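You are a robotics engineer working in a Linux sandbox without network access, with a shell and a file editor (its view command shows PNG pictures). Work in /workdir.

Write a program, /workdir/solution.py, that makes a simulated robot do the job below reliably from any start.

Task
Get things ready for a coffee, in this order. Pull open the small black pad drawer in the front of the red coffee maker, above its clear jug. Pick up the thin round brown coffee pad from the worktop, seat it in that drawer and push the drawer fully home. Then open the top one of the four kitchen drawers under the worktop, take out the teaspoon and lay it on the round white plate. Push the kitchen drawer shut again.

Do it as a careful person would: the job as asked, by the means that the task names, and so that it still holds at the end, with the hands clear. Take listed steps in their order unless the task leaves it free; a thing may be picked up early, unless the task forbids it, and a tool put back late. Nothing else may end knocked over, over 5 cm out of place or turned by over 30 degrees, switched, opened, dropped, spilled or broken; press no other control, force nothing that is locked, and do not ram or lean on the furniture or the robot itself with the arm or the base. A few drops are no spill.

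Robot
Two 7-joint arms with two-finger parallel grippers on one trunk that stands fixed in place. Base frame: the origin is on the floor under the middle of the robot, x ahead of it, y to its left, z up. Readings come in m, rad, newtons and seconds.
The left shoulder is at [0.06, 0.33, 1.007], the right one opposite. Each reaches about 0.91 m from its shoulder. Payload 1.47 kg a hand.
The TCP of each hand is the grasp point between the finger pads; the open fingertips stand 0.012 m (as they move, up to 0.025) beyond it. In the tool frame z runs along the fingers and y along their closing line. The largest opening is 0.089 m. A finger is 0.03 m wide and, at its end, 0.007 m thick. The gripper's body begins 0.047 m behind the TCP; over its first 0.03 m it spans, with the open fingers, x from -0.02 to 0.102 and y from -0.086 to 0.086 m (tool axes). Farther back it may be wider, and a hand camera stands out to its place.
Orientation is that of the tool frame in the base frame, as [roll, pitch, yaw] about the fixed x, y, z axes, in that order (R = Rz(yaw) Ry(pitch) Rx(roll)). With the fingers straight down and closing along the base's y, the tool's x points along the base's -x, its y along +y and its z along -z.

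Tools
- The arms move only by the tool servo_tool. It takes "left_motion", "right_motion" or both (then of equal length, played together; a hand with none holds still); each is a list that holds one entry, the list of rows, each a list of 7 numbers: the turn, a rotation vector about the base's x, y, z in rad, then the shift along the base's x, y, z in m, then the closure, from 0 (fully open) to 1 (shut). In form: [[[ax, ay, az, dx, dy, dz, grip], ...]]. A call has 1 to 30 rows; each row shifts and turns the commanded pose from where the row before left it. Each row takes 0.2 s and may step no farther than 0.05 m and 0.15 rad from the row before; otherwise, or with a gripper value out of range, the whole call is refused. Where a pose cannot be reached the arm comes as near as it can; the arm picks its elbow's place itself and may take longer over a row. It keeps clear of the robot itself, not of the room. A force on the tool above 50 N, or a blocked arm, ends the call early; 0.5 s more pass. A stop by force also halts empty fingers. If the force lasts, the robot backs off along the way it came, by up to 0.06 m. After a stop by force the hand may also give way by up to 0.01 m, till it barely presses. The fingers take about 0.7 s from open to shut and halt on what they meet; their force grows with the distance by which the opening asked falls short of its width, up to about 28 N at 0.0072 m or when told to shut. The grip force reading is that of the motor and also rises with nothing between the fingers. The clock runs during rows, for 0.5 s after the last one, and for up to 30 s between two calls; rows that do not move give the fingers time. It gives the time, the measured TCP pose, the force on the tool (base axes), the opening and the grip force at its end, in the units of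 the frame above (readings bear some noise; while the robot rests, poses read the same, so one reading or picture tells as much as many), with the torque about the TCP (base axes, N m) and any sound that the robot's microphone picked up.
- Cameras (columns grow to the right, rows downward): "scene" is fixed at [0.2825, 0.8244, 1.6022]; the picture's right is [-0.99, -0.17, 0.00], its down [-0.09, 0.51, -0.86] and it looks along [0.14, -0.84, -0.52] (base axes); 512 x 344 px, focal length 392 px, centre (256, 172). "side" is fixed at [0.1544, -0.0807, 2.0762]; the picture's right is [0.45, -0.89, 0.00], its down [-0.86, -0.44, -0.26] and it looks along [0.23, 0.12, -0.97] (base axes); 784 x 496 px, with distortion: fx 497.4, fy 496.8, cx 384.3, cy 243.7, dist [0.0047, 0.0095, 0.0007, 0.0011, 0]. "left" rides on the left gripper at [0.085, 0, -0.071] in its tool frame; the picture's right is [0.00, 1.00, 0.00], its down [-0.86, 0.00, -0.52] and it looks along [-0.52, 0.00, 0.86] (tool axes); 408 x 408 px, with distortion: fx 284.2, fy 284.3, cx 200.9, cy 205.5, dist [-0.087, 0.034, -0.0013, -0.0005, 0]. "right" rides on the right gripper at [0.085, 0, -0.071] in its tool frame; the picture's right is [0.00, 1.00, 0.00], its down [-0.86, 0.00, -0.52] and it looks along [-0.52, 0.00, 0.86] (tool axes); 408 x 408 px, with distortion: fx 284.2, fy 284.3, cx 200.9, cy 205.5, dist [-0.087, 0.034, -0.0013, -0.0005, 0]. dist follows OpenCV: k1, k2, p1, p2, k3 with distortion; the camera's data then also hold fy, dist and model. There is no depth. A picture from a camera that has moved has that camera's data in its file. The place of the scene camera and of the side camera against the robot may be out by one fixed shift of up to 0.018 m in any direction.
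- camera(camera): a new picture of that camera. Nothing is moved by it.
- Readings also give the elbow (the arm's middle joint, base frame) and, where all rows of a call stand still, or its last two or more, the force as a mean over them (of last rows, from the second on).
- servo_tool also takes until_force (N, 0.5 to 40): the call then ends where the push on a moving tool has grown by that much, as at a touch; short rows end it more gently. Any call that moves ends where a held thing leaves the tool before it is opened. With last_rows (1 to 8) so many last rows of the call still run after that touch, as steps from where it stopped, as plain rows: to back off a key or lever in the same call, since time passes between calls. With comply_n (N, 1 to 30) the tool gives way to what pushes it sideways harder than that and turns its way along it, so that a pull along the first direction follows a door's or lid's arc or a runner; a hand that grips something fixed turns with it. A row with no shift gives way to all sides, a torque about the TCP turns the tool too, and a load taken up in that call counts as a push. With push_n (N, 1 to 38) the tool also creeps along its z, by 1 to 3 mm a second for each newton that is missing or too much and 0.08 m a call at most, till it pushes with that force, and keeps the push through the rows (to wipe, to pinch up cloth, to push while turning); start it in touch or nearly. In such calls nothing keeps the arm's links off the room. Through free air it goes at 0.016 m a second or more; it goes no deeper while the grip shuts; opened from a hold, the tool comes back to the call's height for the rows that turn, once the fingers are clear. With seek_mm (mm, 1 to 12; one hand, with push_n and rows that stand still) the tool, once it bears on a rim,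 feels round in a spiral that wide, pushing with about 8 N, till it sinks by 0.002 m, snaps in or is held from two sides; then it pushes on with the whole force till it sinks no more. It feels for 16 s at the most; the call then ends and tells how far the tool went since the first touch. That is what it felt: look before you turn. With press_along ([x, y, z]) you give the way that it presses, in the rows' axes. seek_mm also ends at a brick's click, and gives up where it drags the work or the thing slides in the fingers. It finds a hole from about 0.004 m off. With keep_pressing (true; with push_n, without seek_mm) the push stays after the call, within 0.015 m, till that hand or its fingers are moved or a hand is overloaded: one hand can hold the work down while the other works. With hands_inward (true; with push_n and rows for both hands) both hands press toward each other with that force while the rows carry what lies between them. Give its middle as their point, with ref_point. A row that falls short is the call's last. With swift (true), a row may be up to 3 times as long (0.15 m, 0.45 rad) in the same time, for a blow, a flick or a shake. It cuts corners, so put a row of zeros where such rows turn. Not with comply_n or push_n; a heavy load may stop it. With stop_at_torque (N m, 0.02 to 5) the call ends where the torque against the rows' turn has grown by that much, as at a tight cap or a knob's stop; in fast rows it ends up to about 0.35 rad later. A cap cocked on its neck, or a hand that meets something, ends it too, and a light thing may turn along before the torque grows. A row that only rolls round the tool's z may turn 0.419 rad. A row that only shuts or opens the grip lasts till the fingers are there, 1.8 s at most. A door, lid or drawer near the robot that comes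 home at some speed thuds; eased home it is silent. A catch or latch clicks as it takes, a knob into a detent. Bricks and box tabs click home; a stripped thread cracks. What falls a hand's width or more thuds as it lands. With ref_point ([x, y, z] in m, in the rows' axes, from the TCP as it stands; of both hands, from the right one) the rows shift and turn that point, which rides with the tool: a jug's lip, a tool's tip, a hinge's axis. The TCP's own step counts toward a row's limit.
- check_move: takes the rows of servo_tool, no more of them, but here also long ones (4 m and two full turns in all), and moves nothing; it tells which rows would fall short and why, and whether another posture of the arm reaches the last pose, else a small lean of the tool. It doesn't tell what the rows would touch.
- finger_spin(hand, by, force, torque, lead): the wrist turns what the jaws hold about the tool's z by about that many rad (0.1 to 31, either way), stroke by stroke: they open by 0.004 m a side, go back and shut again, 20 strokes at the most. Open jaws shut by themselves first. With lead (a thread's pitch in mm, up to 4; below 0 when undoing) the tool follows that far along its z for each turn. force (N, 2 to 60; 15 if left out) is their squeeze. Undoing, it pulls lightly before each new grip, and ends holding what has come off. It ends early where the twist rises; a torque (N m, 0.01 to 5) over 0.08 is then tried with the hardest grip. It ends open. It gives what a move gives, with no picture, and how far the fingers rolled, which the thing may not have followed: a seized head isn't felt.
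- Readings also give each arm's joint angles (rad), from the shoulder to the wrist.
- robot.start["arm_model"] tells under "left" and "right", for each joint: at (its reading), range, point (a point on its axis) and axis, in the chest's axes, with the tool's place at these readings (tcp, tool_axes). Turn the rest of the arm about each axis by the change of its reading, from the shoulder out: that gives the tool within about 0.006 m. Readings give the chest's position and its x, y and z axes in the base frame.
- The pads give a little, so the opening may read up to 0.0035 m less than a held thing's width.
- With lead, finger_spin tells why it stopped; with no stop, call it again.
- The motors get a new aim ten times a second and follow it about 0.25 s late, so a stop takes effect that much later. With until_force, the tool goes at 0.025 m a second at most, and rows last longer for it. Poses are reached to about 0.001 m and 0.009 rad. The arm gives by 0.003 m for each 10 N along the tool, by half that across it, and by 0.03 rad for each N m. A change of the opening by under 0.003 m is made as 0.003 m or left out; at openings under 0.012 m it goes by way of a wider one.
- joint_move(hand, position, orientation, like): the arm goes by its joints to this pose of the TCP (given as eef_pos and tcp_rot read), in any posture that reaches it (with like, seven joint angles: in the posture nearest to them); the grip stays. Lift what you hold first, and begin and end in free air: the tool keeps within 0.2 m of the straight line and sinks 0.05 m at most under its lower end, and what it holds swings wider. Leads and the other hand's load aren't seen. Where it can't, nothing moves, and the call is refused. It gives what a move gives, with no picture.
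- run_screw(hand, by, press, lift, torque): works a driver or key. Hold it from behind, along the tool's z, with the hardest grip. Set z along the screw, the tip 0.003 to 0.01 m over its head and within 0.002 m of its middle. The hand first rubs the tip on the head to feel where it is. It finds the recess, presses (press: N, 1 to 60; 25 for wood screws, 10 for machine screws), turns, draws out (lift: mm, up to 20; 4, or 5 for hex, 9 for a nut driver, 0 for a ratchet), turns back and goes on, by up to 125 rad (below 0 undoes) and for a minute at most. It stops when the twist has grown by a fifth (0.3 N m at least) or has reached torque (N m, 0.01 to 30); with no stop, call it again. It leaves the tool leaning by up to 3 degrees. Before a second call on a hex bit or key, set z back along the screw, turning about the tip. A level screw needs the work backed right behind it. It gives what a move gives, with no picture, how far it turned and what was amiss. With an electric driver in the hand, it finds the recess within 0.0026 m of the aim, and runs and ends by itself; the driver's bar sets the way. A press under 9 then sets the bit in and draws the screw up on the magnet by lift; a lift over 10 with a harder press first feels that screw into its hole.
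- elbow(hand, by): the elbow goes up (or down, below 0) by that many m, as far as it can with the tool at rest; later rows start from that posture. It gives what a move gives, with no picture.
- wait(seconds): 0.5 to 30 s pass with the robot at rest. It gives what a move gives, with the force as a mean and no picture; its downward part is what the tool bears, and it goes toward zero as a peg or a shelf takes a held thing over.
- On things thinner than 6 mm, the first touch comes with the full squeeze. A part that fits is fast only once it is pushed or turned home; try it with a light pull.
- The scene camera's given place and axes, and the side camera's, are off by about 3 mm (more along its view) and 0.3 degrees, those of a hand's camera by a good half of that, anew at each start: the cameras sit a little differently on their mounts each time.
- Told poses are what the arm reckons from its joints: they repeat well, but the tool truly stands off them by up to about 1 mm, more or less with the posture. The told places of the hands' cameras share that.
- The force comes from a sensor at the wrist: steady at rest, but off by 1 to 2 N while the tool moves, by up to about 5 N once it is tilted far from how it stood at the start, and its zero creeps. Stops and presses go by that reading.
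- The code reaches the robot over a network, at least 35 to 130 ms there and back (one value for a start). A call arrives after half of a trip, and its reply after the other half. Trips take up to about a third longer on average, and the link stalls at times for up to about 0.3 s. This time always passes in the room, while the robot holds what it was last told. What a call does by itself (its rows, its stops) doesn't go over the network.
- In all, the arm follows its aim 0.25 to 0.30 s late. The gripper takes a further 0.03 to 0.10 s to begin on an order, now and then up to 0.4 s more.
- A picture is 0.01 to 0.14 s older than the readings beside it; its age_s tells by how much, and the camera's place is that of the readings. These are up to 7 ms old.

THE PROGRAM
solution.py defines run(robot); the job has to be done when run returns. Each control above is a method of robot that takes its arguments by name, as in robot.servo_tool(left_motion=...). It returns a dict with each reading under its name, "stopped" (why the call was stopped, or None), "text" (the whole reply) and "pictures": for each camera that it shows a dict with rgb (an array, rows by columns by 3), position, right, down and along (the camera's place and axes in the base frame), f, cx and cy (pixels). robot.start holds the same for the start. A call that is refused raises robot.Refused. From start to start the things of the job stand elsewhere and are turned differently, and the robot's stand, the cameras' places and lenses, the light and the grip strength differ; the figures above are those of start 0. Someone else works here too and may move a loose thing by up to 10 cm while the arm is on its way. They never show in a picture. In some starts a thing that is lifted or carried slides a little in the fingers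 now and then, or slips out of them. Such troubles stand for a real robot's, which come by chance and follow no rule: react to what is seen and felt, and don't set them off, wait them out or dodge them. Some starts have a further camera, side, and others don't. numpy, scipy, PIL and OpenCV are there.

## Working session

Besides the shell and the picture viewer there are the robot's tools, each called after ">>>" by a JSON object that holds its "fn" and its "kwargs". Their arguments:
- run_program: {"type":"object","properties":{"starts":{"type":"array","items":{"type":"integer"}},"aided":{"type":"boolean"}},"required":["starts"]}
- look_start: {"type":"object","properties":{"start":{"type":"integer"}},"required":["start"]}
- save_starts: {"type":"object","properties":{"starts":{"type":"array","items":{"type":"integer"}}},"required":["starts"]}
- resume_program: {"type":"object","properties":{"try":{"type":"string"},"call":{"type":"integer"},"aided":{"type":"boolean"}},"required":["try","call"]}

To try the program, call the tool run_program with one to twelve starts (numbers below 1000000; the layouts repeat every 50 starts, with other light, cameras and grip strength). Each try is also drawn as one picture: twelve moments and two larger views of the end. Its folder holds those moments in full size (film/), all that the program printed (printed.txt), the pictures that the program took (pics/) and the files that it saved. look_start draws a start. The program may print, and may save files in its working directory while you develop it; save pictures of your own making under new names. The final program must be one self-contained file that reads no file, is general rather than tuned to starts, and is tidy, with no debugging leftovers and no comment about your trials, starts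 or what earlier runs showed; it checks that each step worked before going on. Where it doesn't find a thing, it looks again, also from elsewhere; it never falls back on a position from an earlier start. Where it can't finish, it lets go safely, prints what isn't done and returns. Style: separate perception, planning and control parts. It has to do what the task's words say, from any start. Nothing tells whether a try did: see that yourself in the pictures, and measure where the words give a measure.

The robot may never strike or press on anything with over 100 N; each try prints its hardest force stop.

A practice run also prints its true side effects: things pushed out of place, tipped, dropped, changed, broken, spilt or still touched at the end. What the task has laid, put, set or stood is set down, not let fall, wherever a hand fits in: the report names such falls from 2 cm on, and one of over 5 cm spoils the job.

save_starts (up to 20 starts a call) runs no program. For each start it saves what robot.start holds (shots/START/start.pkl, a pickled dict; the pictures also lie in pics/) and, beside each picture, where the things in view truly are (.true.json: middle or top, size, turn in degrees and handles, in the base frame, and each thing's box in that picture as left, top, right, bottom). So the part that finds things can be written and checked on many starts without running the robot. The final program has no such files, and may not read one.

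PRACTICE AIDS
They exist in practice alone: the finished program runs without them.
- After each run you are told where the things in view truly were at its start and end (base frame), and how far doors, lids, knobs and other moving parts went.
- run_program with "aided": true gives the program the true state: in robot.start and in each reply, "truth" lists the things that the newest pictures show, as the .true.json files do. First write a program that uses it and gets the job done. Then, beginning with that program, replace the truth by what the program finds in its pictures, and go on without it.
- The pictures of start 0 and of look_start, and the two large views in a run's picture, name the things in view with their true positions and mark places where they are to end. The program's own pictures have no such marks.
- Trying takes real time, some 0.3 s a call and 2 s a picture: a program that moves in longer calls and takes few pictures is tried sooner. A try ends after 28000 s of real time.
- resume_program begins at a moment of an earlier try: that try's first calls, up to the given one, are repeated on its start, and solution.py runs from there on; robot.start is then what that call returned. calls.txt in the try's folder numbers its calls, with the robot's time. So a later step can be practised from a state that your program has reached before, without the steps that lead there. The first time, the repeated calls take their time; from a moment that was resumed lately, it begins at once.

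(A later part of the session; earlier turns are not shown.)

```bash
cd /workdir; cat src/d_planning.py src/e_control.py
```

```text
# ======================================================================================
# Planning: postures and paths that are in reach and keep clear
# ======================================================================================

class Chain:
    """Kinematics of one arm, for many postures at once."""

    def __init__(self, start, hand):
        model = start["arm_model"][hand]
        chest, axes = np.array(start["chest position"]), np.array(start["chest axes"])
        self.rest = np.array(model["at"])
        self.points = np.array(model["point"]) @ axes + chest
        self.axes = np.array(model["axis"]) @ axes
        self.axes /= np.linalg.norm(self.axes, axis=1, keepdims=True)
        self.tool = Pose(np.array(model["tcp"]) @ axes + chest, (np.array(model["tool_axes"]) @ axes).T)
        self.shoulder = self.points[0]
        self.skew = np.cross(np.eye(3)[None], self.axes[:, None])
        self.low, self.high = np.array(model["range"]).T
        self.high[3], self.low[5], self.high[5] = 2.85, -1.25, 2.7  # folded further, the arm meets itself

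    def forward(self, postures):
        """Tool poses, and the points and axes of the joints."""
        angles = (postures - self.rest)[..., None, None]
        turns = np.eye(3) + np.sin(angles) * self.skew + (1 - np.cos(angles)) * (self.skew @ self.skew)
        rotation, shift = np.broadcast_to(np.eye(3), turns.shape[:-3] + (3, 3)), 0.0
        points, axes = [], []
        for joint in range(7):
            points.append(rotation @ self.points[joint] + shift)
            axes.append(rotation @ self.axes[joint])
            rotation = rotation @ turns[..., joint, :, :]
            shift = points[-1] - rotation @ self.points[joint]
        tool = Pose(rotation @ self.tool.position + shift, rotation @ self.tool.axes)
        return tool, np.stack(points, -2), np.stack(axes, -2)

    def solve(self, goals, postures, rounds):
        """Move the joints by the least amount towards the goals, as the arm's own servo does."""
        for done in range(rounds + 1):
            tool, points, axes = self.forward(postures)
            twist = Rotation.from_matrix(goals.axes @ tool.axes.swapaxes(-1, -2)).as_rotvec()
            error = np.concatenate([goals.position - tool.position, 0.3 * twist], -1)
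            if done == rounds:
                return postures, np.linalg.norm(error, axis=-1)
            jacobian = np.concatenate([np.cross(axes, tool.position[:, None] - points), 0.3 * axes], -1)
            gram = jacobian.swapaxes(-1, -2) @ jacobian + 1e-4 * np.eye(6)
            step = (jacobian @ np.linalg.solve(gram, error[..., None]))[..., 0]
            step *= np.minimum(1, 0.4 / (np.abs(step).max(-1, keepdims=True) + 1e-9))
            postures = np.clip(postures + step, self.low, self.high)

    def seeds(self, target, count, generator):
        """Assorted postures with the elbow high that face the target."""
        seeds = generator.normal([0, -0.1, 0, 1.7, 0, 1.2, 0], [0.6, 0.4, 0.7, 0.4, 0.8, 0.6, 0], (count, 7))
        seeds[:, 0] += bearing(target - self.shoulder) * np.sign(self.axes[0, 2])
        seeds[:, 6] = np.linspace(-2.6, 2.6, count)
        return np.clip(seeds, self.low, self.high)

    def balls(self, postures, width):
        """Middles and radii of balls that cover the hand and the moving links."""
        tool, points, _ = self.forward(postures)
        hand = hand_balls(width)
        shoulder, elbow, wrist = points[..., 0, :], points[..., 3, :], points[..., 5, :]
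        links = [wrist, 0.75 * wrist + 0.25 * elbow, 0.5 * (wrist + elbow), 0.25 * wrist + 0.75 * elbow,
                 elbow, 0.7 * elbow + 0.3 * shoulder]
        return (np.concatenate([tool.carry(hand[:, :3]), np.stack(links, -2)], -2),
                np.concatenate([hand[:, 3], [0.085, 0.075, 0.08, 0.09, 0.10, 0.085]]))

    def column(self, radius):
        return Box(Frame(self.shoulder, 0.0), (-radius, -radius, -0.27), (radius, radius, radius - 0.01))


@dataclass
class Option:
    """One way to do a step: tool poses to pass in straight lines, and what speaks against it."""
    hand: str
    poses: list
    width: float
    penalty: float = 0.0
    notes: dict = field(default_factory=dict)


class Planner:
    """Ranks options, and finds joint routes to their first poses."""
    SEEDS = 9
    COMFORT = 0.03
    LINKS = 6  # the last balls are those of the links, the others the hand's

    def __init__(self, start):
        self.chains = {hand: Chain(start, hand) for hand in HANDS}
        self.generator = np.random.default_rng(0)
        self.parked = {}

    def bearing_from(self, hand, point):
        return bearing(point - self.chains[hand].shoulder)

    def clearances(self, hand, postures, width, boxes, joints):
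        """Free distance of each ball of the arm from the boxes, the stand and the other arm."""
        middles, radii = self.chains[hand].balls(postures, width)
        other = other_than(hand)
        free = distances(middles, [*boxes, *STAND, self.chains[hand].column(0.06), self.chains[other].column(0.095)])
        others, sizes = self.chains[other].balls(joints[other], FULL_OPENING)
        for middle, size in zip(others, sizes):
            if size > 0.03:
                free = np.minimum(free, np.linalg.norm(middles - middle, axis=-1) - size - 0.02)
        free = np.minimum(free, np.linalg.norm(middles - others[:-self.LINKS].mean(0), axis=-1) - 0.13)
        return free - radii

    def rate(self, options, boxes, joints, from_here=False):
        """(cost, option, first posture) for every workable posture of one hand's options."""
        hand, chain = options[0].hand, self.chains[options[0].hand]
        seeds = joints[hand][None]
        if not from_here:
            seeds = np.vstack([seeds, chain.seeds(options[0].poses[0].position, self.SEEDS, self.generator)])
        which = np.repeat(np.arange(len(options)), len(seeds))
        positions = np.array([[pose.position for pose in option.poses] for option in options])
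        axes = np.array([[pose.axes for pose in option.poses] for option in options])
        postures, error = chain.solve(Pose(positions[which, 0], axes[which, 0]), np.tile(seeds, (len(options), 1)), 30)
        which, path = which[error < 5e-4], postures[error < 5e-4, None]
        for leg in range(positions.shape[1] - 1):
            shifts = positions[:, leg + 1] - positions[:, leg]
            twists = Rotation.from_matrix(axes[:, leg + 1] @ axes[:, leg].swapaxes(-1, -2)).as_rotvec()
            steps = 1 + int(max(np.linalg.norm(shifts, axis=1).max() / 0.025, np.linalg.norm(twists, axis=1).max() / 0.1))
            for share in np.linspace(0, 1, steps + 1)[1:]:
                if not len(which):
                    return []
                goals = Pose((positions[:, leg] + share * shifts)[which],
                             (Rotation.from_rotvec(share * twists).as_matrix() @ axes[:, leg])[which])
                postures, error = chain.solve(goals, path[:, -1], 3)
                smooth = (error < 1e-3) & (np.abs(postures - path[:, -1]).max(1) < 0.35)
                which, path = which[smooth], np.concatenate([path, postures[:, None]], 1)[smooth]
        if not len(which):
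            return []
        slack = np.minimum(path - chain.low, chain.high - path).min(1)
        free = self.clearances(hand, path, options[0].width, boxes, joints).min(1)
        travel = np.abs(path[:, 0] - joints[hand]) @ [1, 1, 0.7, 0.7, 0.4, 0.4, 0.25]
        tightness = np.square(np.maximum(0, 1 - free / self.COMFORT))
        cost = (3.0 * tightness[:, :-self.LINKS].max(1) + 3.0 * tightness[:, -self.LINKS:].sum(1)
                + 3.0 * np.square(np.maximum(0, 1 - slack / 0.4)).sum(1)
                + 3.0 * np.square(np.maximum(0, 1 - path[:, :, 3].min(1) / 0.9))
                + 0.25 * travel + 0.2 * np.abs(path[:, :, 2]).max(1))
        workable = (slack.min(1) > 0.08) & (free.min(1) > 0.002) & (path[:, :, 3].min(1) > 0.45)
        return [(cost[i] + options[which[i]].penalty, options[which[i]], path[i, 0]) for i in np.flatnonzero(workable)]

    def route(self, hand, goal, width, boxes, joints, roundabout=False):
        """Postures that lead to the goal posture on a clear way, or None."""
        chain, start = self.chains[hand], joints[hand]
        wanted = np.minimum(self.clearances(hand, np.array([start, goal]), width, boxes, joints).min(0) - 0.005, 0.035)

        def clear(starts, goals):
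            shares = np.linspace(0, 1, 25)[:, None, None]
            free = self.clearances(hand, starts + shares * (goals - starts), width, boxes, joints)
            return (free >= wanted).all(axis=(0, 2))

        if not roundabout and clear(start[None], goal[None])[0]:
            return [goal]
        for spread in (0.25, 0.5, 0.9)[roundabout:]:
            shares = self.generator.uniform(0, 1, (150, 7))
            vias = start + shares * (goal - start) + self.generator.normal(0, spread, (150, 7))
            vias = np.clip(vias, chain.low + 0.2, chain.high - 0.2)
            vias = vias[clear(start[None], vias)]
            vias = vias[clear(vias, goal[None])]
            if len(vias):
                lengths = np.linalg.norm(vias - start, axis=1) + np.linalg.norm(vias - goal, axis=1)
                return [vias[np.argmin(lengths)], goal]
        return None

    def ranked(self, options, boxes, joints, from_here=False):
        """(option, first posture) for all that works, the best first. An idle arm counts as parked."""
        rated = []
        for hand, count in sorted({(option.hand, len(option.poses)) for option in options}):
            alike = [option for option in options if (option.hand, len(option.poses)) == (hand, count)]
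            rated += self.rate(alike, boxes, {**joints, **self.parked, hand: joints[hand]}, from_here)
        return [entry[1:] for entry in sorted(rated, key=lambda entry: entry[0])]

    def holds(self, sketches, joints, count):
        """The holds of the best sketches that are in reach, each once."""
        return list(dict.fromkeys(option.notes["hold"] for option, _ in self.ranked(sketches, [], joints)))[:count]


# ======================================================================================
# Control: moving the arms and reading the sensors
# ======================================================================================

class Arms:
    """The robot's controls, in terms of poses."""
    FAST, SLOW, CREEP = 0.035, 0.012, 0.002  # length of a row
    STICK = 0.041  # length of the rows at whose reversal steel just stays put in a drawer
    GIVE = 0.00015  # how far the arm springs for each newton

    def __init__(self, robot, chains):
        self.robot, self.chains, self.readings = robot, chains, robot.start
        self.closure = {hand: float(np.clip(1 - self.width(hand) / FULL_OPENING, 0, 1)) for hand in HANDS}

    def pose(self, hand):
        return Pose(np.array(self.readings[hand + "_eef_pos"]),
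                    Rotation.from_euler("xyz", self.readings[hand + "_tcp_rot"]).as_matrix())

    def joints(self):
        return {hand: np.array(self.readings[hand + "_joint angles"]) for hand in HANDS}

    def width(self, hand):
        return self.readings[hand + "_width"]

    def force(self, hand):
        return np.array(self.readings[hand + "_ft_force"])

    def view(self, camera):
        return self.seen(camera, self.robot.camera(camera=camera)["pictures"][camera])

    def view_from(self, hand, pose):
        self.go(hand, pose)
        return self.view(hand)

    def seen(self, camera, picture):
        return View(picture, self.pose(camera), self.width(camera)) if camera in HANDS else View(picture)

    def encoded(self, hand, rows):
        return [[*map(float, twist), *map(float, shift), self.closure[hand]] for twist, shift in rows]

    def reaches(self, hand, poses):
        """Whether the robot's own check finds the poses in reach, one after the other."""
        poses = [self.pose(hand), *poses[:-1][::1 + len(poses) // 30], poses[-1]]
        rows = [here.gap_to(there)[::-1] for here, there in zip(poses, poses[1:])]
        return "fall short" not in self.robot.check_move(**{hand + "_motion": [self.encoded(hand, rows)]})["text"]

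    def play(self, hand, rows, **limits):
        """Play rows of (turn, shift); tells whether all of them ran."""
        rows = self.encoded(hand, rows)
        for first in range(0, len(rows), 30):
            try:
                self.readings = self.robot.servo_tool(**{hand + "_motion": [rows[first:first + 30]]}, **limits)
            except self.robot.Refused as refusal:
                raise Trouble(f"the {hand} arm refused a move: {refusal}") from refusal
            if self.readings["stopped"]:
                return False
        return True

    def line(self, hand, *poses, step=FAST, **limits):
        """Move through the poses in straight lines; tells whether nothing stopped the move."""
        rows, here = [], self.pose(hand)
        for pose in poses:
            shift, twist = here.gap_to(pose)
            count = 1 + int(max(np.linalg.norm(shift) / step, np.linalg.norm(twist) / 0.12))
            rows += [(twist / count, shift / count)] * count
            here = pose
        return self.play(hand, rows, **limits)

    def go(self, hand, *poses, step=FAST, width=None):
        """Move through free air, and make sure of arriving."""
        if width is not None and abs(width - self.width(hand)) > 0.002:
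            self.set_width(hand, width)
        for leg in (poses, poses[-1:], poses[-1:]):
            if not self.line(hand, *leg, step=step):
                raise Trouble(f"the {hand} arm was stopped: {self.readings['stopped']}")
            shift, twist = self.pose(hand).gap_to(poses[-1])
            if np.linalg.norm(shift) < 0.003 and np.linalg.norm(twist) < 0.03:
                return
        if np.linalg.norm(shift) > 0.01 or np.linalg.norm(twist) > 0.08:
            raise Trouble(f"the {hand} arm fell short of its aim")

    def feel(self, hand, offset, force, step=CREEP):
        """Shift the tool until it meets that force; tells whether it did."""
        return not self.line(hand, self.pose(hand).shifted(offset), step=step, until_force=force)

    def drag(self, hand, way):
        """Come down on what lies under the fingers, and slide it along the way under a light push."""
        if not self.feel(hand, -0.065 * UP, 2.5, step=0.003):
            raise Trouble("the fingers found nothing to slide")
        self.line(hand, self.pose(hand), push_n=3, press_along=(-UP).tolist())
        self.line(hand, self.pose(hand).shifted(way), step=0.003, push_n=3, press_along=(-UP).tolist())

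    def set_width(self, hand, width):
        """Open or shut the fingers; gives the opening they came to."""
        self.closure[hand] = float(np.clip(1 - width / FULL_OPENING, 0, 1))
        self.play(hand, [(np.zeros(3), np.zeros(3))])
        return self.width(hand)

    def clamp(self, hand):
        """Shut the fingers on something that stands fast, and give way to it; gives its width."""
        before = self.force(hand)
        self.set_width(hand, 0.0)
        self.play(hand, [(np.zeros(3), self.GIVE * (self.force(hand) - before))])
        return self.width(hand)

    def holding(self, hand):
        lost = "left the tool" in (self.readings["stopped"] or "")
        return self.closure[hand] == 1 and self.width(hand) > 0.0012 and not lost

    def slide(self, hand, way):
        self.line(hand, self.pose(hand).shifted(way), step=0.007)

    def slide_to_touch(self, hand, way):
        """Slide what the hand holds nearly all the way, and on by feel till it touches something."""
        margin = 0.012 * way / np.linalg.norm(way)
        self.slide(hand, way - margin)
        self.feel(hand, 2 * margin, 8, step=0.001)

    def slide_home(self, hand, way, forces):
        """Ease what the hand holds to its stop at the end of the way, with the least of the forces that does it."""
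        home, along = self.pose(hand).shifted(way), way / np.linalg.norm(way)
        if np.linalg.norm(way) > 0.02:
            self.line(hand, home.shifted(-0.012 * along), step=0.005, until_force=forces[-1])
        for force in forces:
            felt = not self.line(hand, home.shifted(0.012 * along), step=0.001, until_force=force)
            if (home.position - self.pose(hand).position) @ along < 0.006:
                self.line(hand, self.pose(hand).shifted(0.003 * felt * along), step=0.001)
                return

    def jog(self, hand, way, shift):
        """Rock a drawer to and fro on the way, so that what lies loose in it slides back along the way by the shift.

        Each stroke starts and ends softly and turns briskly; only the turn makes things slide."""
        start, along = self.pose(hand), way / np.linalg.norm(way)
        strokes = 1 + int(abs(shift) / 0.025)
        row = np.sign(shift) * (self.STICK + 0.77 * abs(shift) / strokes)
        self.slide(hand, way if shift > 0 else 0.05 * way)
        self.play(hand, [(np.zeros(3), share * row * along) for share in (-0.5, -1, 1, 0.5, 0)] * strokes, swift=True)
        self.line(hand, start, step=0.007)

    def travel(self, hand, route):
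        """Follow a route of postures in short stages; tells whether the arm kept to it."""
        for goal in route:
            start = self.joints()[hand]
            stages = 1 + int(np.max(np.abs(goal - start) * [1, 1, 1, 1, 0.8, 0.8, 0.4]) / 0.8)
            for posture in np.linspace(start, goal, stages + 1)[1:]:
                tool = self.chains[hand].forward(posture)[0]
                try:
                    self.readings = self.robot.joint_move(
                        hand=hand, position=tool.position.tolist(), like=posture.tolist(),
                        orientation=Rotation.from_matrix(tool.axes).as_euler("xyz").tolist())
                except self.robot.Refused:
                    return False
                if self.readings["stopped"]:
                    raise Trouble(f"the {hand} arm was stopped on its way: {self.readings['stopped']}")
                if np.abs(self.joints()[hand] - posture).max() > 0.4:
                    return False
        return True


class Mover:
    """Brings one hand at a time to its work, while the other waits at the side."""

    def __init__(self, robot, scene):
        self.scene, self.planner = scene, Planner(robot.start)
        self.arms = Arms(robot, self.planner.chains)
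        self.mounts = {hand: self.mount(robot.start["pictures"][hand], self.arms.pose(hand)) for hand in HANDS}

    @staticmethod
    def mount(picture, tool):
        """The pose of a hand's camera in its tool frame."""
        axes = np.column_stack([picture["right"], picture["down"], picture["along"]])
        return Pose((picture["position"] - tool.position) @ tool.axes, tool.axes.T @ axes)

    def arrive(self, hand, posture):
        """Travel to the posture, by a new route if the arm does not keep to the first."""
        for attempt in range(3):
            route = self.planner.route(hand, posture, self.arms.width(hand), self.scene.obstacles(travelling=True),
                                       self.arms.joints(), roundabout=attempt > 0)
            if route is None:
                return False
            if self.arms.travel(hand, route):
                return True
        return False

    def park(self, hand):
        if hand in self.planner.parked and np.abs(self.arms.joints()[hand] - self.planner.parked[hand]).max() < 0.1:
            return
        options = parking_options(hand, self.planner.chains[hand].shoulder)
        for _, posture in self.planner.ranked(options, self.scene.obstacles(travelling=True), self.arms.joints())[:8]:
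            if self.arrive(hand, posture):
                self.planner.parked[hand] = self.arms.joints()[hand]
                return
        raise Trouble(f"the {hand} arm finds no way to the side")

    def park_both(self):
        for hand in HANDS:
            self.park(hand)

    def begin(self, options, obstacles=None):
        """Go to the first pose of the best option and give that option, or None if none works."""
        for option, posture in self.planner.ranked(options, obstacles or self.scene.obstacles(), self.arms.joints())[:12]:
            self.park(other_than(option.hand))
            if self.arrive(option.hand, posture) and self.arms.reaches(option.hand, option.poses):
                self.arms.go(option.hand, option.poses[0], width=option.width)
                return option
        return None

    def view(self, target, eyes):
        """A hand camera's view of the target, or None if no hand gets to one of the eyes."""
        options = viewing_options(self.mounts, target, eyes, self.scene.kitchen.heading)
        option = self.begin(options, self.scene.obstacles(travelling=True))
        return self.arms.view(option.hand) if option else None
```

```bash
cd /workdir; cat src/f_scout.py
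```

```text
# ======================================================================================
# Looking: where to point the cameras, and what to conclude from their pictures
# ======================================================================================

def around(reach):
    return [(-reach, reach)] * 2


class Scout:
    """Finds things roughly in wide views and then exactly from near, and keeps the scene up to date."""
    WORKTOP = (0.0, 0.45), (-0.9, 0.9)
    NEARBY = around(0.12)  # a loose thing may have been moved meanwhile
    HINT, SURE = 0.11, 0.21  # scores of a match with the spoon's shape

    def __init__(self, mover, pictures):
        self.mover, self.arms, self.scene = mover, mover.arms, mover.scene
        self.fixed = [camera for camera in pictures if camera not in HANDS]
        self.wide = [self.arms.seen(camera, pictures[camera]) for camera in (*HANDS, *self.fixed)]
        self.last_seen = {}

    def look(self, frame, target, *eyes):
        view = self.mover.view(frame.to_base(target), frame.to_base(eyes))
        if view is None:
            raise Trouble("no hand gets to where its camera has to look from")
        return view

    def surveys(self):
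        """Sets of wide views: those at hand, and then new ones from other places along the worktop."""
        yield self.wide
        kitchen = self.scene.kitchen
        for places in ((-0.2, 0.2), (0.45, 0.0, -0.45)):
            self.mover.park_both()
            views = [self.arms.view(camera) for camera in self.fixed]
            for y in np.add(places, kitchen.to_local(BASE.origin)[1]):
                views.append(self.mover.view(kitchen.to_base((0.08, y, 0)), kitchen.to_base([(-0.22, y, 0.4), (-0.28, y, 0.33)])))
            self.wide = [view for view in views[::-1] if view]
            yield self.wide

    def seek(self, name, spot, confirm):
        """Try the place where a thing was last seen, then those that spot(views) gives, till confirm(place) finds it."""
        def places():
            yield self.last_seen.get(name)
            for views in self.surveys():
                yield from spot(views)

        for place in places():
            with suppress(Trouble):
                if place is not None and (found := confirm(place)) is not None:
                    self.last_seen[name] = found
                    return found
        raise Trouble(f"the {name} is nowhere to be seen")

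    def worktop(self):
        for tilt, shift in ((0, -0.06), (-25, 0.06), (50, -0.06)):
            pairs = []
            for hand in HANDS:
                position, axes = self.arms.pose(hand)
                first = Pose(position, turn("y", rad(tilt)) @ axes)
                pairs.append([self.arms.view_from(hand, pose) for pose in (first, first.shifted((shift, 0, 0)))])
            if kitchen := find_worktop(pairs):
                self.scene.kitchen = refine_edge([view for pair in pairs for view in pair], kitchen)
                return self.mover.park_both()
        raise Trouble("the worktop is nowhere to be seen")

    def maker(self):
        """Find the coffee maker, and how far its basket is out."""
        def confirm(maker):
            self.scene.maker = maker
            views = [self.look(maker, (-0.05, -0.02, 0.13), (-0.36, y, 0.34), (-0.42, y, 0.3)) for y in (-0.08, 0.08)]
            maker = find_maker(views, kitchen)
            maker = maker and refine_maker(views, maker)
            basket = maker and find_basket(views[-1], maker)
            if basket:
                self.scene.maker, self.scene.basket_out = maker, -maker.to_local(basket.origin)[0]
                self.scene.kitchen = kitchen.moved(kitchen.to_local(maker.origin) * UP)
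                return maker
            return None

        kitchen = self.scene.kitchen
        self.seek("coffee maker", lambda views: [find_maker(views, kitchen)], confirm)

    def basket(self):
        """Look into the basket from near; gives where the pad lies in or on it, or None."""
        for aside in (0.0, 0.06):
            maker = self.scene.maker
            view = self.look(maker, (-0.1, 0, BASKET_FLOOR), (-0.245, aside, 0.38), (-0.3, aside, 0.36), (-0.36, aside, 0.34))
            if basket := find_basket(view, maker):
                x, y, _ = maker.to_local(basket.origin)
                self.scene.maker, self.scene.basket_out = maker.moved((0, y, 0)), -x
                inside = view.within(basket.to_base(block(*BASKET_BOWL, 0.0)))
                return find_pad(inside, basket.moved(BASKET_FLOOR * UP), around(0.03), 0.25)
            self.maker()
        raise Trouble("the pad drawer is not to be seen")

    def on_worktop(self, point):
        return Frame(np.append(point[:2], self.scene.kitchen.origin[2]), self.scene.kitchen.heading)

    def pad(self):
        """The point under the pad, and points on the rims of the things round it."""
        def confirm(point):
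            place = self.on_worktop(point)
            views.append(self.look(place, (0, 0, 0), *clear_eyes(place, place.to_base(PAD_BODY), self.scene.screens(place.origin))))
            return find_pad(views[-1], place, self.NEARBY, 0.45)

        views, kitchen = [], self.scene.kitchen
        pad = self.seek("coffee pad", lambda wide: (find_pad(view, kitchen, self.WORKTOP, 0.55) for view in wide), confirm)
        return pad, find_rims(views[-1], kitchen, pad, self.scene.basket_boxes())

    def pad_ahead(self, hand, pad):
        """The pad's place as the hand that is about to take it sees it, or None."""
        return find_pad(self.arms.view(hand), self.on_worktop(pad), self.NEARBY, 0.4)

    def plate(self):
        """Find the plate; gives the spoon's frame if that lies on it."""
        def confirm(place):
            views.append(self.look(self.on_worktop(place), (0, 0, 0), (-0.12, 0, 0.29), (-0.22, 0, 0.3)))
            return find_plate(views[-1], self.on_worktop(place), self.NEARBY, 0.5)

        views = []
        middle = self.seek("plate", lambda wide: (find_plate(view, self.scene.kitchen, self.WORKTOP, 0.55) for view in wide), confirm)
        plate = self.on_worktop(middle).moved(PLATE_FLOOR * UP)
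        self.scene.plate = plate.origin
        return find_spoon([views[-1].within(plate.to_base(PLATE_BODY * (0.95, 0.95, 1)))], plate, around(0.15), [], self.SURE)

    def plate_below(self, hand):
        """The plate's middle as the hand over it sees it, or else as a fixed camera does."""
        for camera in (hand, *self.fixed):
            middle = find_plate(self.arms.view(camera), self.on_worktop(self.scene.plate), self.NEARBY, 0.4)
            if middle is not None:
                return middle + PLATE_FLOOR * UP
        raise Trouble("the plate is no longer where it was")

    def handle_views(self, handle):
        return [self.look(handle, (0, 0, 0), (-0.12, 0, 0.28), (-0.16, 0, 0.28)),
                self.look(handle, (0, 0, -0.02), (-0.2, 0, 0.1), (-0.2, 0, 0.15), (-0.13, 0, 0.15))]

    def handle(self):
        """Find the handle of the top drawer, which is shut."""
        self.scene.handle = self.seek("top drawer", lambda views: [find_handle(views, self.scene.kitchen)],
                                      lambda handle: refine_handle(self.handle_views(handle), handle))
        self.scene.kitchen = self.scene.handle.moved((0.002, 0, BAR_DEPTH))

    def drawer(self):
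        """See how far the kitchen drawer is out."""
        handle = find_drawer(self.handle_views(self.scene.drawer()), self.scene.handle)
        if handle is None:
            raise Trouble("the drawer's handle is not to be seen")
        self.scene.drawer_out = -self.scene.handle.to_local(handle.origin)[0]

    def spoon_near(self, spoon, least):
        """The spoon's frame from a near view that would show all of it if it lay there, or None."""
        place, screens = Frame(spoon.origin, self.scene.kitchen.heading), self.scene.screens(spoon.origin)
        with suppress(Trouble):
            view = self.look(place, (0, 0, 0), *clear_eyes(place, spoon.to_base(SPOON_OUTLINE), screens))
            return find_spoon([view], place, self.scene.spans(place.origin, 0.15), screens, least)
        return None

    def glimpses(self, expected):
        """Frames at which the spoon may lie: where it is expected, on the drawer's floor, and on its way to the plate."""
        scene = self.scene
        yield expected
        floor = scene.handle.moved(TRAY_FLOOR * UP)
        front = max(-0.27, TRAY_FRONT - scene.drawer_out)
        for middle, height in ((front / 2 + 0.02, 0.337), (0.12, 0.2)):
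            with suppress(Trouble):
                views = [self.look(floor, (middle, y, 0), (front, y, height), (front + 0.05, y, height)) for y in (-0.11, 0.11)]
                yield find_spoon(views, floor, scene.spans(floor.origin, 1.0), scene.screens(floor.origin), self.HINT)
        for aside in (0.12, -0.12) if expected else ():
            y = scene.kitchen.to_local(scene.plate)[1] + aside
            yield self.spoon_near(scene.kitchen.moved((0.1, y, 0)), self.HINT)

    def spoon(self, expected):
        """The spoon's frame, or None."""
        for place in filter(None, self.glimpses(expected)):
            spoon = self.spoon_near(place, self.SURE)
            if spoon and np.linalg.norm(spoon.origin - place.origin) > 0.04:
                spoon = self.spoon_near(spoon, self.SURE)
            if spoon:
                return spoon
        return None
```

```bash
cd /workdir; cat src/g_job.py
```

```text
# ======================================================================================
# The job
# ======================================================================================

Step = namedtuple("Step", "words act check attempts")


class Job:
    """The steps. Each begins by looking, ends with the hand open and clear, and has a check of its own."""
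    HOME = 0.008  # as near to shut as the cameras can tell
    OUT = BASKET_TRAVEL - 0.012

    def __init__(self, robot):
        self.scene = Scene()
        self.mover = Mover(robot, self.scene)
        self.arms = self.mover.arms
        self.scout = Scout(self.mover, robot.start["pictures"])
        self.spoon = self.pad_in_basket = None
        self.laid = False
        self.tried = Counter()
        self.misses = []  # places at which the fingers failed to get the pad

    def achieve(self, step):
        for _ in range(step.attempts):
            try:
                step.act()
            except Trouble as trouble:
                print(f"Trying to {step.words}: {trouble}.")
                if isinstance(trouble, Hopeless):
                    break
            with suppress(Trouble):
                if step.check():
                    return True
        return False

    def begin(self, options, obstacles=None):
        option = self.mover.begin(options, obstacles)
        if option is None:
            raise Trouble("no hand has room and reach for it")
        return option

    def slide(self, options, motion):
        """Grip a part of a drawer and move it by motion(hand, way); gives how far it has moved."""
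        arms, option = self.arms, self.begin(options, self.scene.fixtures())
        hand, (_, first, last, clear), thickness = option.hand, option.poses, option.notes["thickness"]
        try:
            if not arms.line(hand, first, step=arms.SLOW, until_force=8):
                raise Trouble("the fingers met something on their way to the drawer")
            if abs(arms.clamp(hand) - thickness) > 0.005:
                raise Trouble("the fingers missed the drawer")
            motion(hand, last.position - first.position)
            if abs(arms.width(hand) - thickness) > 0.005:
                raise Trouble("the drawer slipped from the fingers")
            return arms.pose(hand).position - first.position
        finally:
            arms.set_width(hand, option.width)
            arms.go(hand, arms.pose(hand).shifted(clear.position - last.position))

    def set_down(self, hand, opening):
        """Lower what the hand holds till it is borne, and open the fingers; tells whether it was held till then."""
        height = self.scene.kitchen.to_local(self.arms.pose(hand).position)[2] - finger_reach(self.arms.width(hand))
        if self.arms.holding(hand) and not self.arms.feel(hand, -max(height - PLATE_RIM, 0) * UP, 2.5, step=0.004):
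            self.arms.feel(hand, -0.2 * UP, 2.5)
        held = self.arms.holding(hand)
        self.arms.set_width(hand, opening)
        return held

    # The coffee maker

    def open_basket(self):
        if self.scene.kitchen is None:
            self.scout.worktop()
        self.scout.maker()
        self.slide(tab_options(self.scene, BASKET_TRAVEL - 0.002), self.arms.slide)

    def basket_is_open(self):
        if self.scene.maker:
            self.scout.basket()
        return self.scene.basket_out >= self.OUT

    def seat_pad(self):
        """Carry the pad into the basket, or else slide it: to where the fingers have room, or into its seat."""
        scene = self.scene
        if scene.basket_out < self.OUT:
            return self.open_basket()
        if self.pad_in_basket is not None:
            self.tried["nudge"] += 1
            return self.slide_pad(self.pad_in_basket, scene.basket().to_base(BASKET_FLOOR * UP))
        pad, rims = self.scout.pad()
        missed = any(np.linalg.norm(pad - place) < 0.01 for place in self.misses)
        if option := not missed and self.mover.begin(pad_options(scene, pad, rims)):
            return self.carry_pad(option, pad)
        goal = roomy_place(scene, pad, rims)
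        if scene.under_basket(pad):
            self.shut_basket()
        self.slide_pad(pad, goal)

    def slide_pad(self, pad, goal):
        hand = self.begin(dragging_options(self.scene, pad, goal)).hand
        try:
            self.arms.drag(hand, goal - pad)
        finally:
            self.arms.go(hand, self.arms.pose(hand).shifted(0.04 * UP), step=0.01)

    def grip_pad(self, hand, hold):
        """Feel for the worktop beside the pad, and shut the fingers a little above it; tells whether they hold the pad."""
        arms = self.arms
        arms.go(hand, hold.shifted(0.035 * UP))
        arms.feel(hand, -0.05 * UP, 4, step=0.004)
        if arms.pose(hand).position[2] > hold.position[2] + 0.007:
            return False
        arms.go(hand, arms.pose(hand).shifted(0.0048 * UP), step=0.003)
        return abs(arms.set_width(hand, 0.0) - 2 * PAD_RADIUS) < 0.008

    def carry_pad(self, option, pad):
        arms, hand, (_, hold, lifted, *carry, seat) = self.arms, option.hand, option.poses
        seen = self.scout.pad_ahead(hand, pad)
        if seen is None or np.linalg.norm(seen - pad) > 0.015:
            raise Trouble("the pad is no longer where it was")
        hold = hold.shifted((seen - pad) / 2)
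        try:
            if not self.grip_pad(hand, hold):
                self.misses.append(pad)
                raise Trouble("the fingers missed the pad")
            if not (arms.line(hand, lifted, step=0.015) and arms.line(hand, *carry, step=0.025) and arms.holding(hand)):
                self.scout.last_seen["coffee pad"] = arms.pose(hand).position
                raise Trouble("the pad did not get to the drawer")
            arms.go(hand, carry[-1])
            arms.feel(hand, seat.position - arms.pose(hand).position, 3, step=0.004)
            arms.set_width(hand, 2 * PAD_RADIUS + 0.007)
            arms.set_width(hand, 2 * PAD_RADIUS - 0.002)
        except Trouble:
            self.set_down(hand, PAD_OPENING)
            raise
        finally:
            arms.go(hand, arms.pose(hand).shifted(0.04 * UP), step=0.01)

    def pad_is_seated(self):
        """Whether the pad lies in the basket's middle or, once nudged, at least on its floor."""
        pad = self.pad_in_basket = self.scout.basket()
        play = 0.015 if self.tried["nudge"] else 0.008
        return pad is not None and np.abs(self.scene.basket().to_local(pad)[:2]).max() < play

    def shut_basket(self):
        self.slide(tab_options(self.scene, 0.0), partial(self.arms.slide_home, forces=(4, 8, 16)))
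        self.scene.basket_out = 0.0

    def basket_is_shut(self):
        self.scout.maker()
        return self.scene.basket_out < self.HOME

    # The kitchen drawer

    def slide_drawer(self, options, end, motion):
        scene = self.scene
        try:
            scene.drawer_out -= self.slide(options(scene, end), motion) @ scene.handle.inward
        except Trouble:
            self.scout.drawer()
            raise

    def open_drawer(self):
        """Pull the handle till a hand gets at the drawer's front from above, and then that.

        Where the robot's stand leaves little room, the drawer comes out right up to it."""
        scene, arms = self.scene, self.arms
        if scene.handle is None:
            self.scout.handle()
        end = min(scene.drawer_room(), WIDE_OPEN)
        if end < HANDLE_FREE:
            return self.slide_drawer(handle_options, end + 0.012, arms.slide_to_touch)
        if scene.drawer_out < RIM_FREE - 0.01:
            self.slide_drawer(handle_options, RIM_FREE, arms.slide)
        self.slide_drawer(rim_options, end, arms.slide)

    def drawer_is_open(self):
        return self.scene.handle is not None and self.scene.drawer_out > min(self.scene.drawer_room(), WIDE_OPEN) - 0.015

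    def shut_drawer(self):
        if self.scene.drawer_out > HANDLE_FREE + 0.015:
            self.slide_drawer(rim_options, RIM_FREE, self.arms.slide)
        self.slide_drawer(handle_options, 0.0, partial(self.arms.slide_home, forces=(28, 40)))

    def drawer_is_shut(self):
        self.scout.drawer()
        return self.scene.drawer_out < self.HOME

    # The teaspoon

    def lay_spoon(self):
        """Carry the spoon to the plate, or else get it to where a hand has room for that."""
        if self.scene.gap() < HAND_THICKNESS:
            raise Hopeless("the drawer meets the robot's stand before a hand fits in")
        self.spoon = self.scout.plate() or self.scout.spoon(self.spoon)
        if self.spoon is None:
            return self.jog_spoon(0.1)
        self.spoon = self.scene.settled(self.spoon)
        depth = self.scene.too_deep(self.spoon.origin)
        option = self.begin_pinch(PLAIN_PINCHES, EASY)
        if option is None and abs(depth) > 0.012 and self.tried["jog"] < 5:
            return self.jog_spoon(depth)
        if option := option or self.begin_pinch(AWKWARD_PINCHES, TIGHTEST):
            return self.carry_spoon(option)
        if not self.scene.in_drawer(self.spoon.origin):
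            raise Trouble("no hand has room to get at the teaspoon")
        self.jog_spoon(0.07)  # against the drawer's front, which turns it

    def jog_spoon(self, shift):
        """Rock the drawer so that the spoon slides forward by about that much."""
        if self.tried["jog"] >= 9:
            raise Hopeless("the teaspoon does not come into reach")
        end = self.scene.drawer_out - 0.095
        self.tried["jog"] += 1
        self.slide_drawer(rim_options if end > RIM_FREE - 0.01 else handle_options, end, partial(self.arms.jog, shift=shift))
        if self.spoon:
            self.spoon = Frame(self.spoon.origin - shift * self.scene.handle.inward, self.spoon.heading)

    def begin_pinch(self, pinches, least):
        """Go to the start of the best pinch that has that clearance and has not failed; gives its option, or None."""
        sketches = pinch_sketches(self.scene, self.spoon, [pinch for pinch in pinches if not self.tried[pinch]], least)
        plans = [carrying_options(self.scene, self.spoon, pinch)
                 for pinch in self.mover.planner.holds(sketches, self.arms.joints(), 20)]
        for options in sorted(filter(None, plans), key=lambda options: options[0].penalty):
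            if option := self.mover.begin(options):
                self.tried[option.notes["hold"]] += 1
                return option
        return None

    def descend(self, hand, way):
        """Go down the way until the fingertips touch."""
        if not self.arms.line(hand, *rest_of(way[:0:-1], self.arms.pose(hand)), step=0.005, until_force=7):
            raise Trouble("the hand met something on its way down")
        self.arms.feel(hand, way[0].backed(-0.008).position - self.arms.pose(hand).position, 3)

    def ascend(self, hand, way):
        return self.arms.line(hand, *rest_of(way[1:], self.arms.pose(hand)), step=0.005, until_force=8)

    def carry_spoon(self, option):
        arms, hand, way, carry = self.arms, option.hand, option.notes["way"], option.notes["carry"]
        try:
            self.descend(hand, way)
            if option.notes["hold"].side:
                arms.set_width(hand, 0.013)
                arms.feel(hand, -0.008 * UP, 3)
            arms.set_width(hand, 0.0)
            if not arms.holding(hand):
                raise Trouble("the fingers missed the teaspoon")
            if not (self.ascend(hand, way) and arms.holding(hand)):
                raise Trouble("the teaspoon did not come up")
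        except Trouble:
            if arms.holding(hand):
                with suppress(Trouble):
                    self.descend(hand, way)
            arms.set_width(hand, SPOON_OPENING)
            self.ascend(hand, way)
            raise
        try:
            if not (arms.line(hand, *carry, step=0.025) and arms.holding(hand)):
                raise Trouble("the teaspoon did not get to the plate")
            for _ in range(2):
                moved = self.scout.plate_below(hand) - self.scene.plate
                if np.linalg.norm(moved) < 0.03:
                    break
                self.scene.plate = self.scene.plate + moved
                arms.go(hand, arms.pose(hand).shifted(moved), step=0.025)
        finally:
            self.spoon = Frame(self.scene.ground_under(arms.pose(hand).position), option.notes["heading"])
            above = arms.pose(hand)
            self.laid = self.set_down(hand, SPOON_OPENING)
            arms.go(hand, above)

    def spoon_is_on_plate(self):
        spoon = self.laid and self.scout.plate()
        return bool(spoon) and np.linalg.norm(spoon.origin - self.scene.plate) < 0.045

    def carry_out(self):
        """Do the steps in their order; gives the words of those that are not done."""
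        errands = [(Step("pull open the pad drawer", self.open_basket, self.basket_is_open, 3),
                    Step("seat the coffee pad in its drawer", self.seat_pad, self.pad_is_seated, 9),
                    Step("push the pad drawer home", self.shut_basket, self.basket_is_shut, 3)),
                   (Step("open the top kitchen drawer", self.open_drawer, self.drawer_is_open, 4),
                    Step("lay the teaspoon on the plate", self.lay_spoon, self.spoon_is_on_plate, 15),
                    Step("push the kitchen drawer shut", self.shut_drawer, self.drawer_is_shut, 3))]
        undone = []
        for opening, *rest in errands:
            if undone or not self.achieve(opening):
                undone += [opening, *rest]
            else:
                undone += [step for step in rest if not self.achieve(step)]
        for hand in HANDS if self.scene.kitchen else ():
            with suppress(Trouble):
                self.mover.park(hand)
        return [step.words for step in undone]


def run(robot):
    undone = Job(robot).carry_out()
    print("Not done: " + "; ".join(undone) + "." if undone else "The pad is in the coffee maker and the teaspoon is on the plate.")
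```

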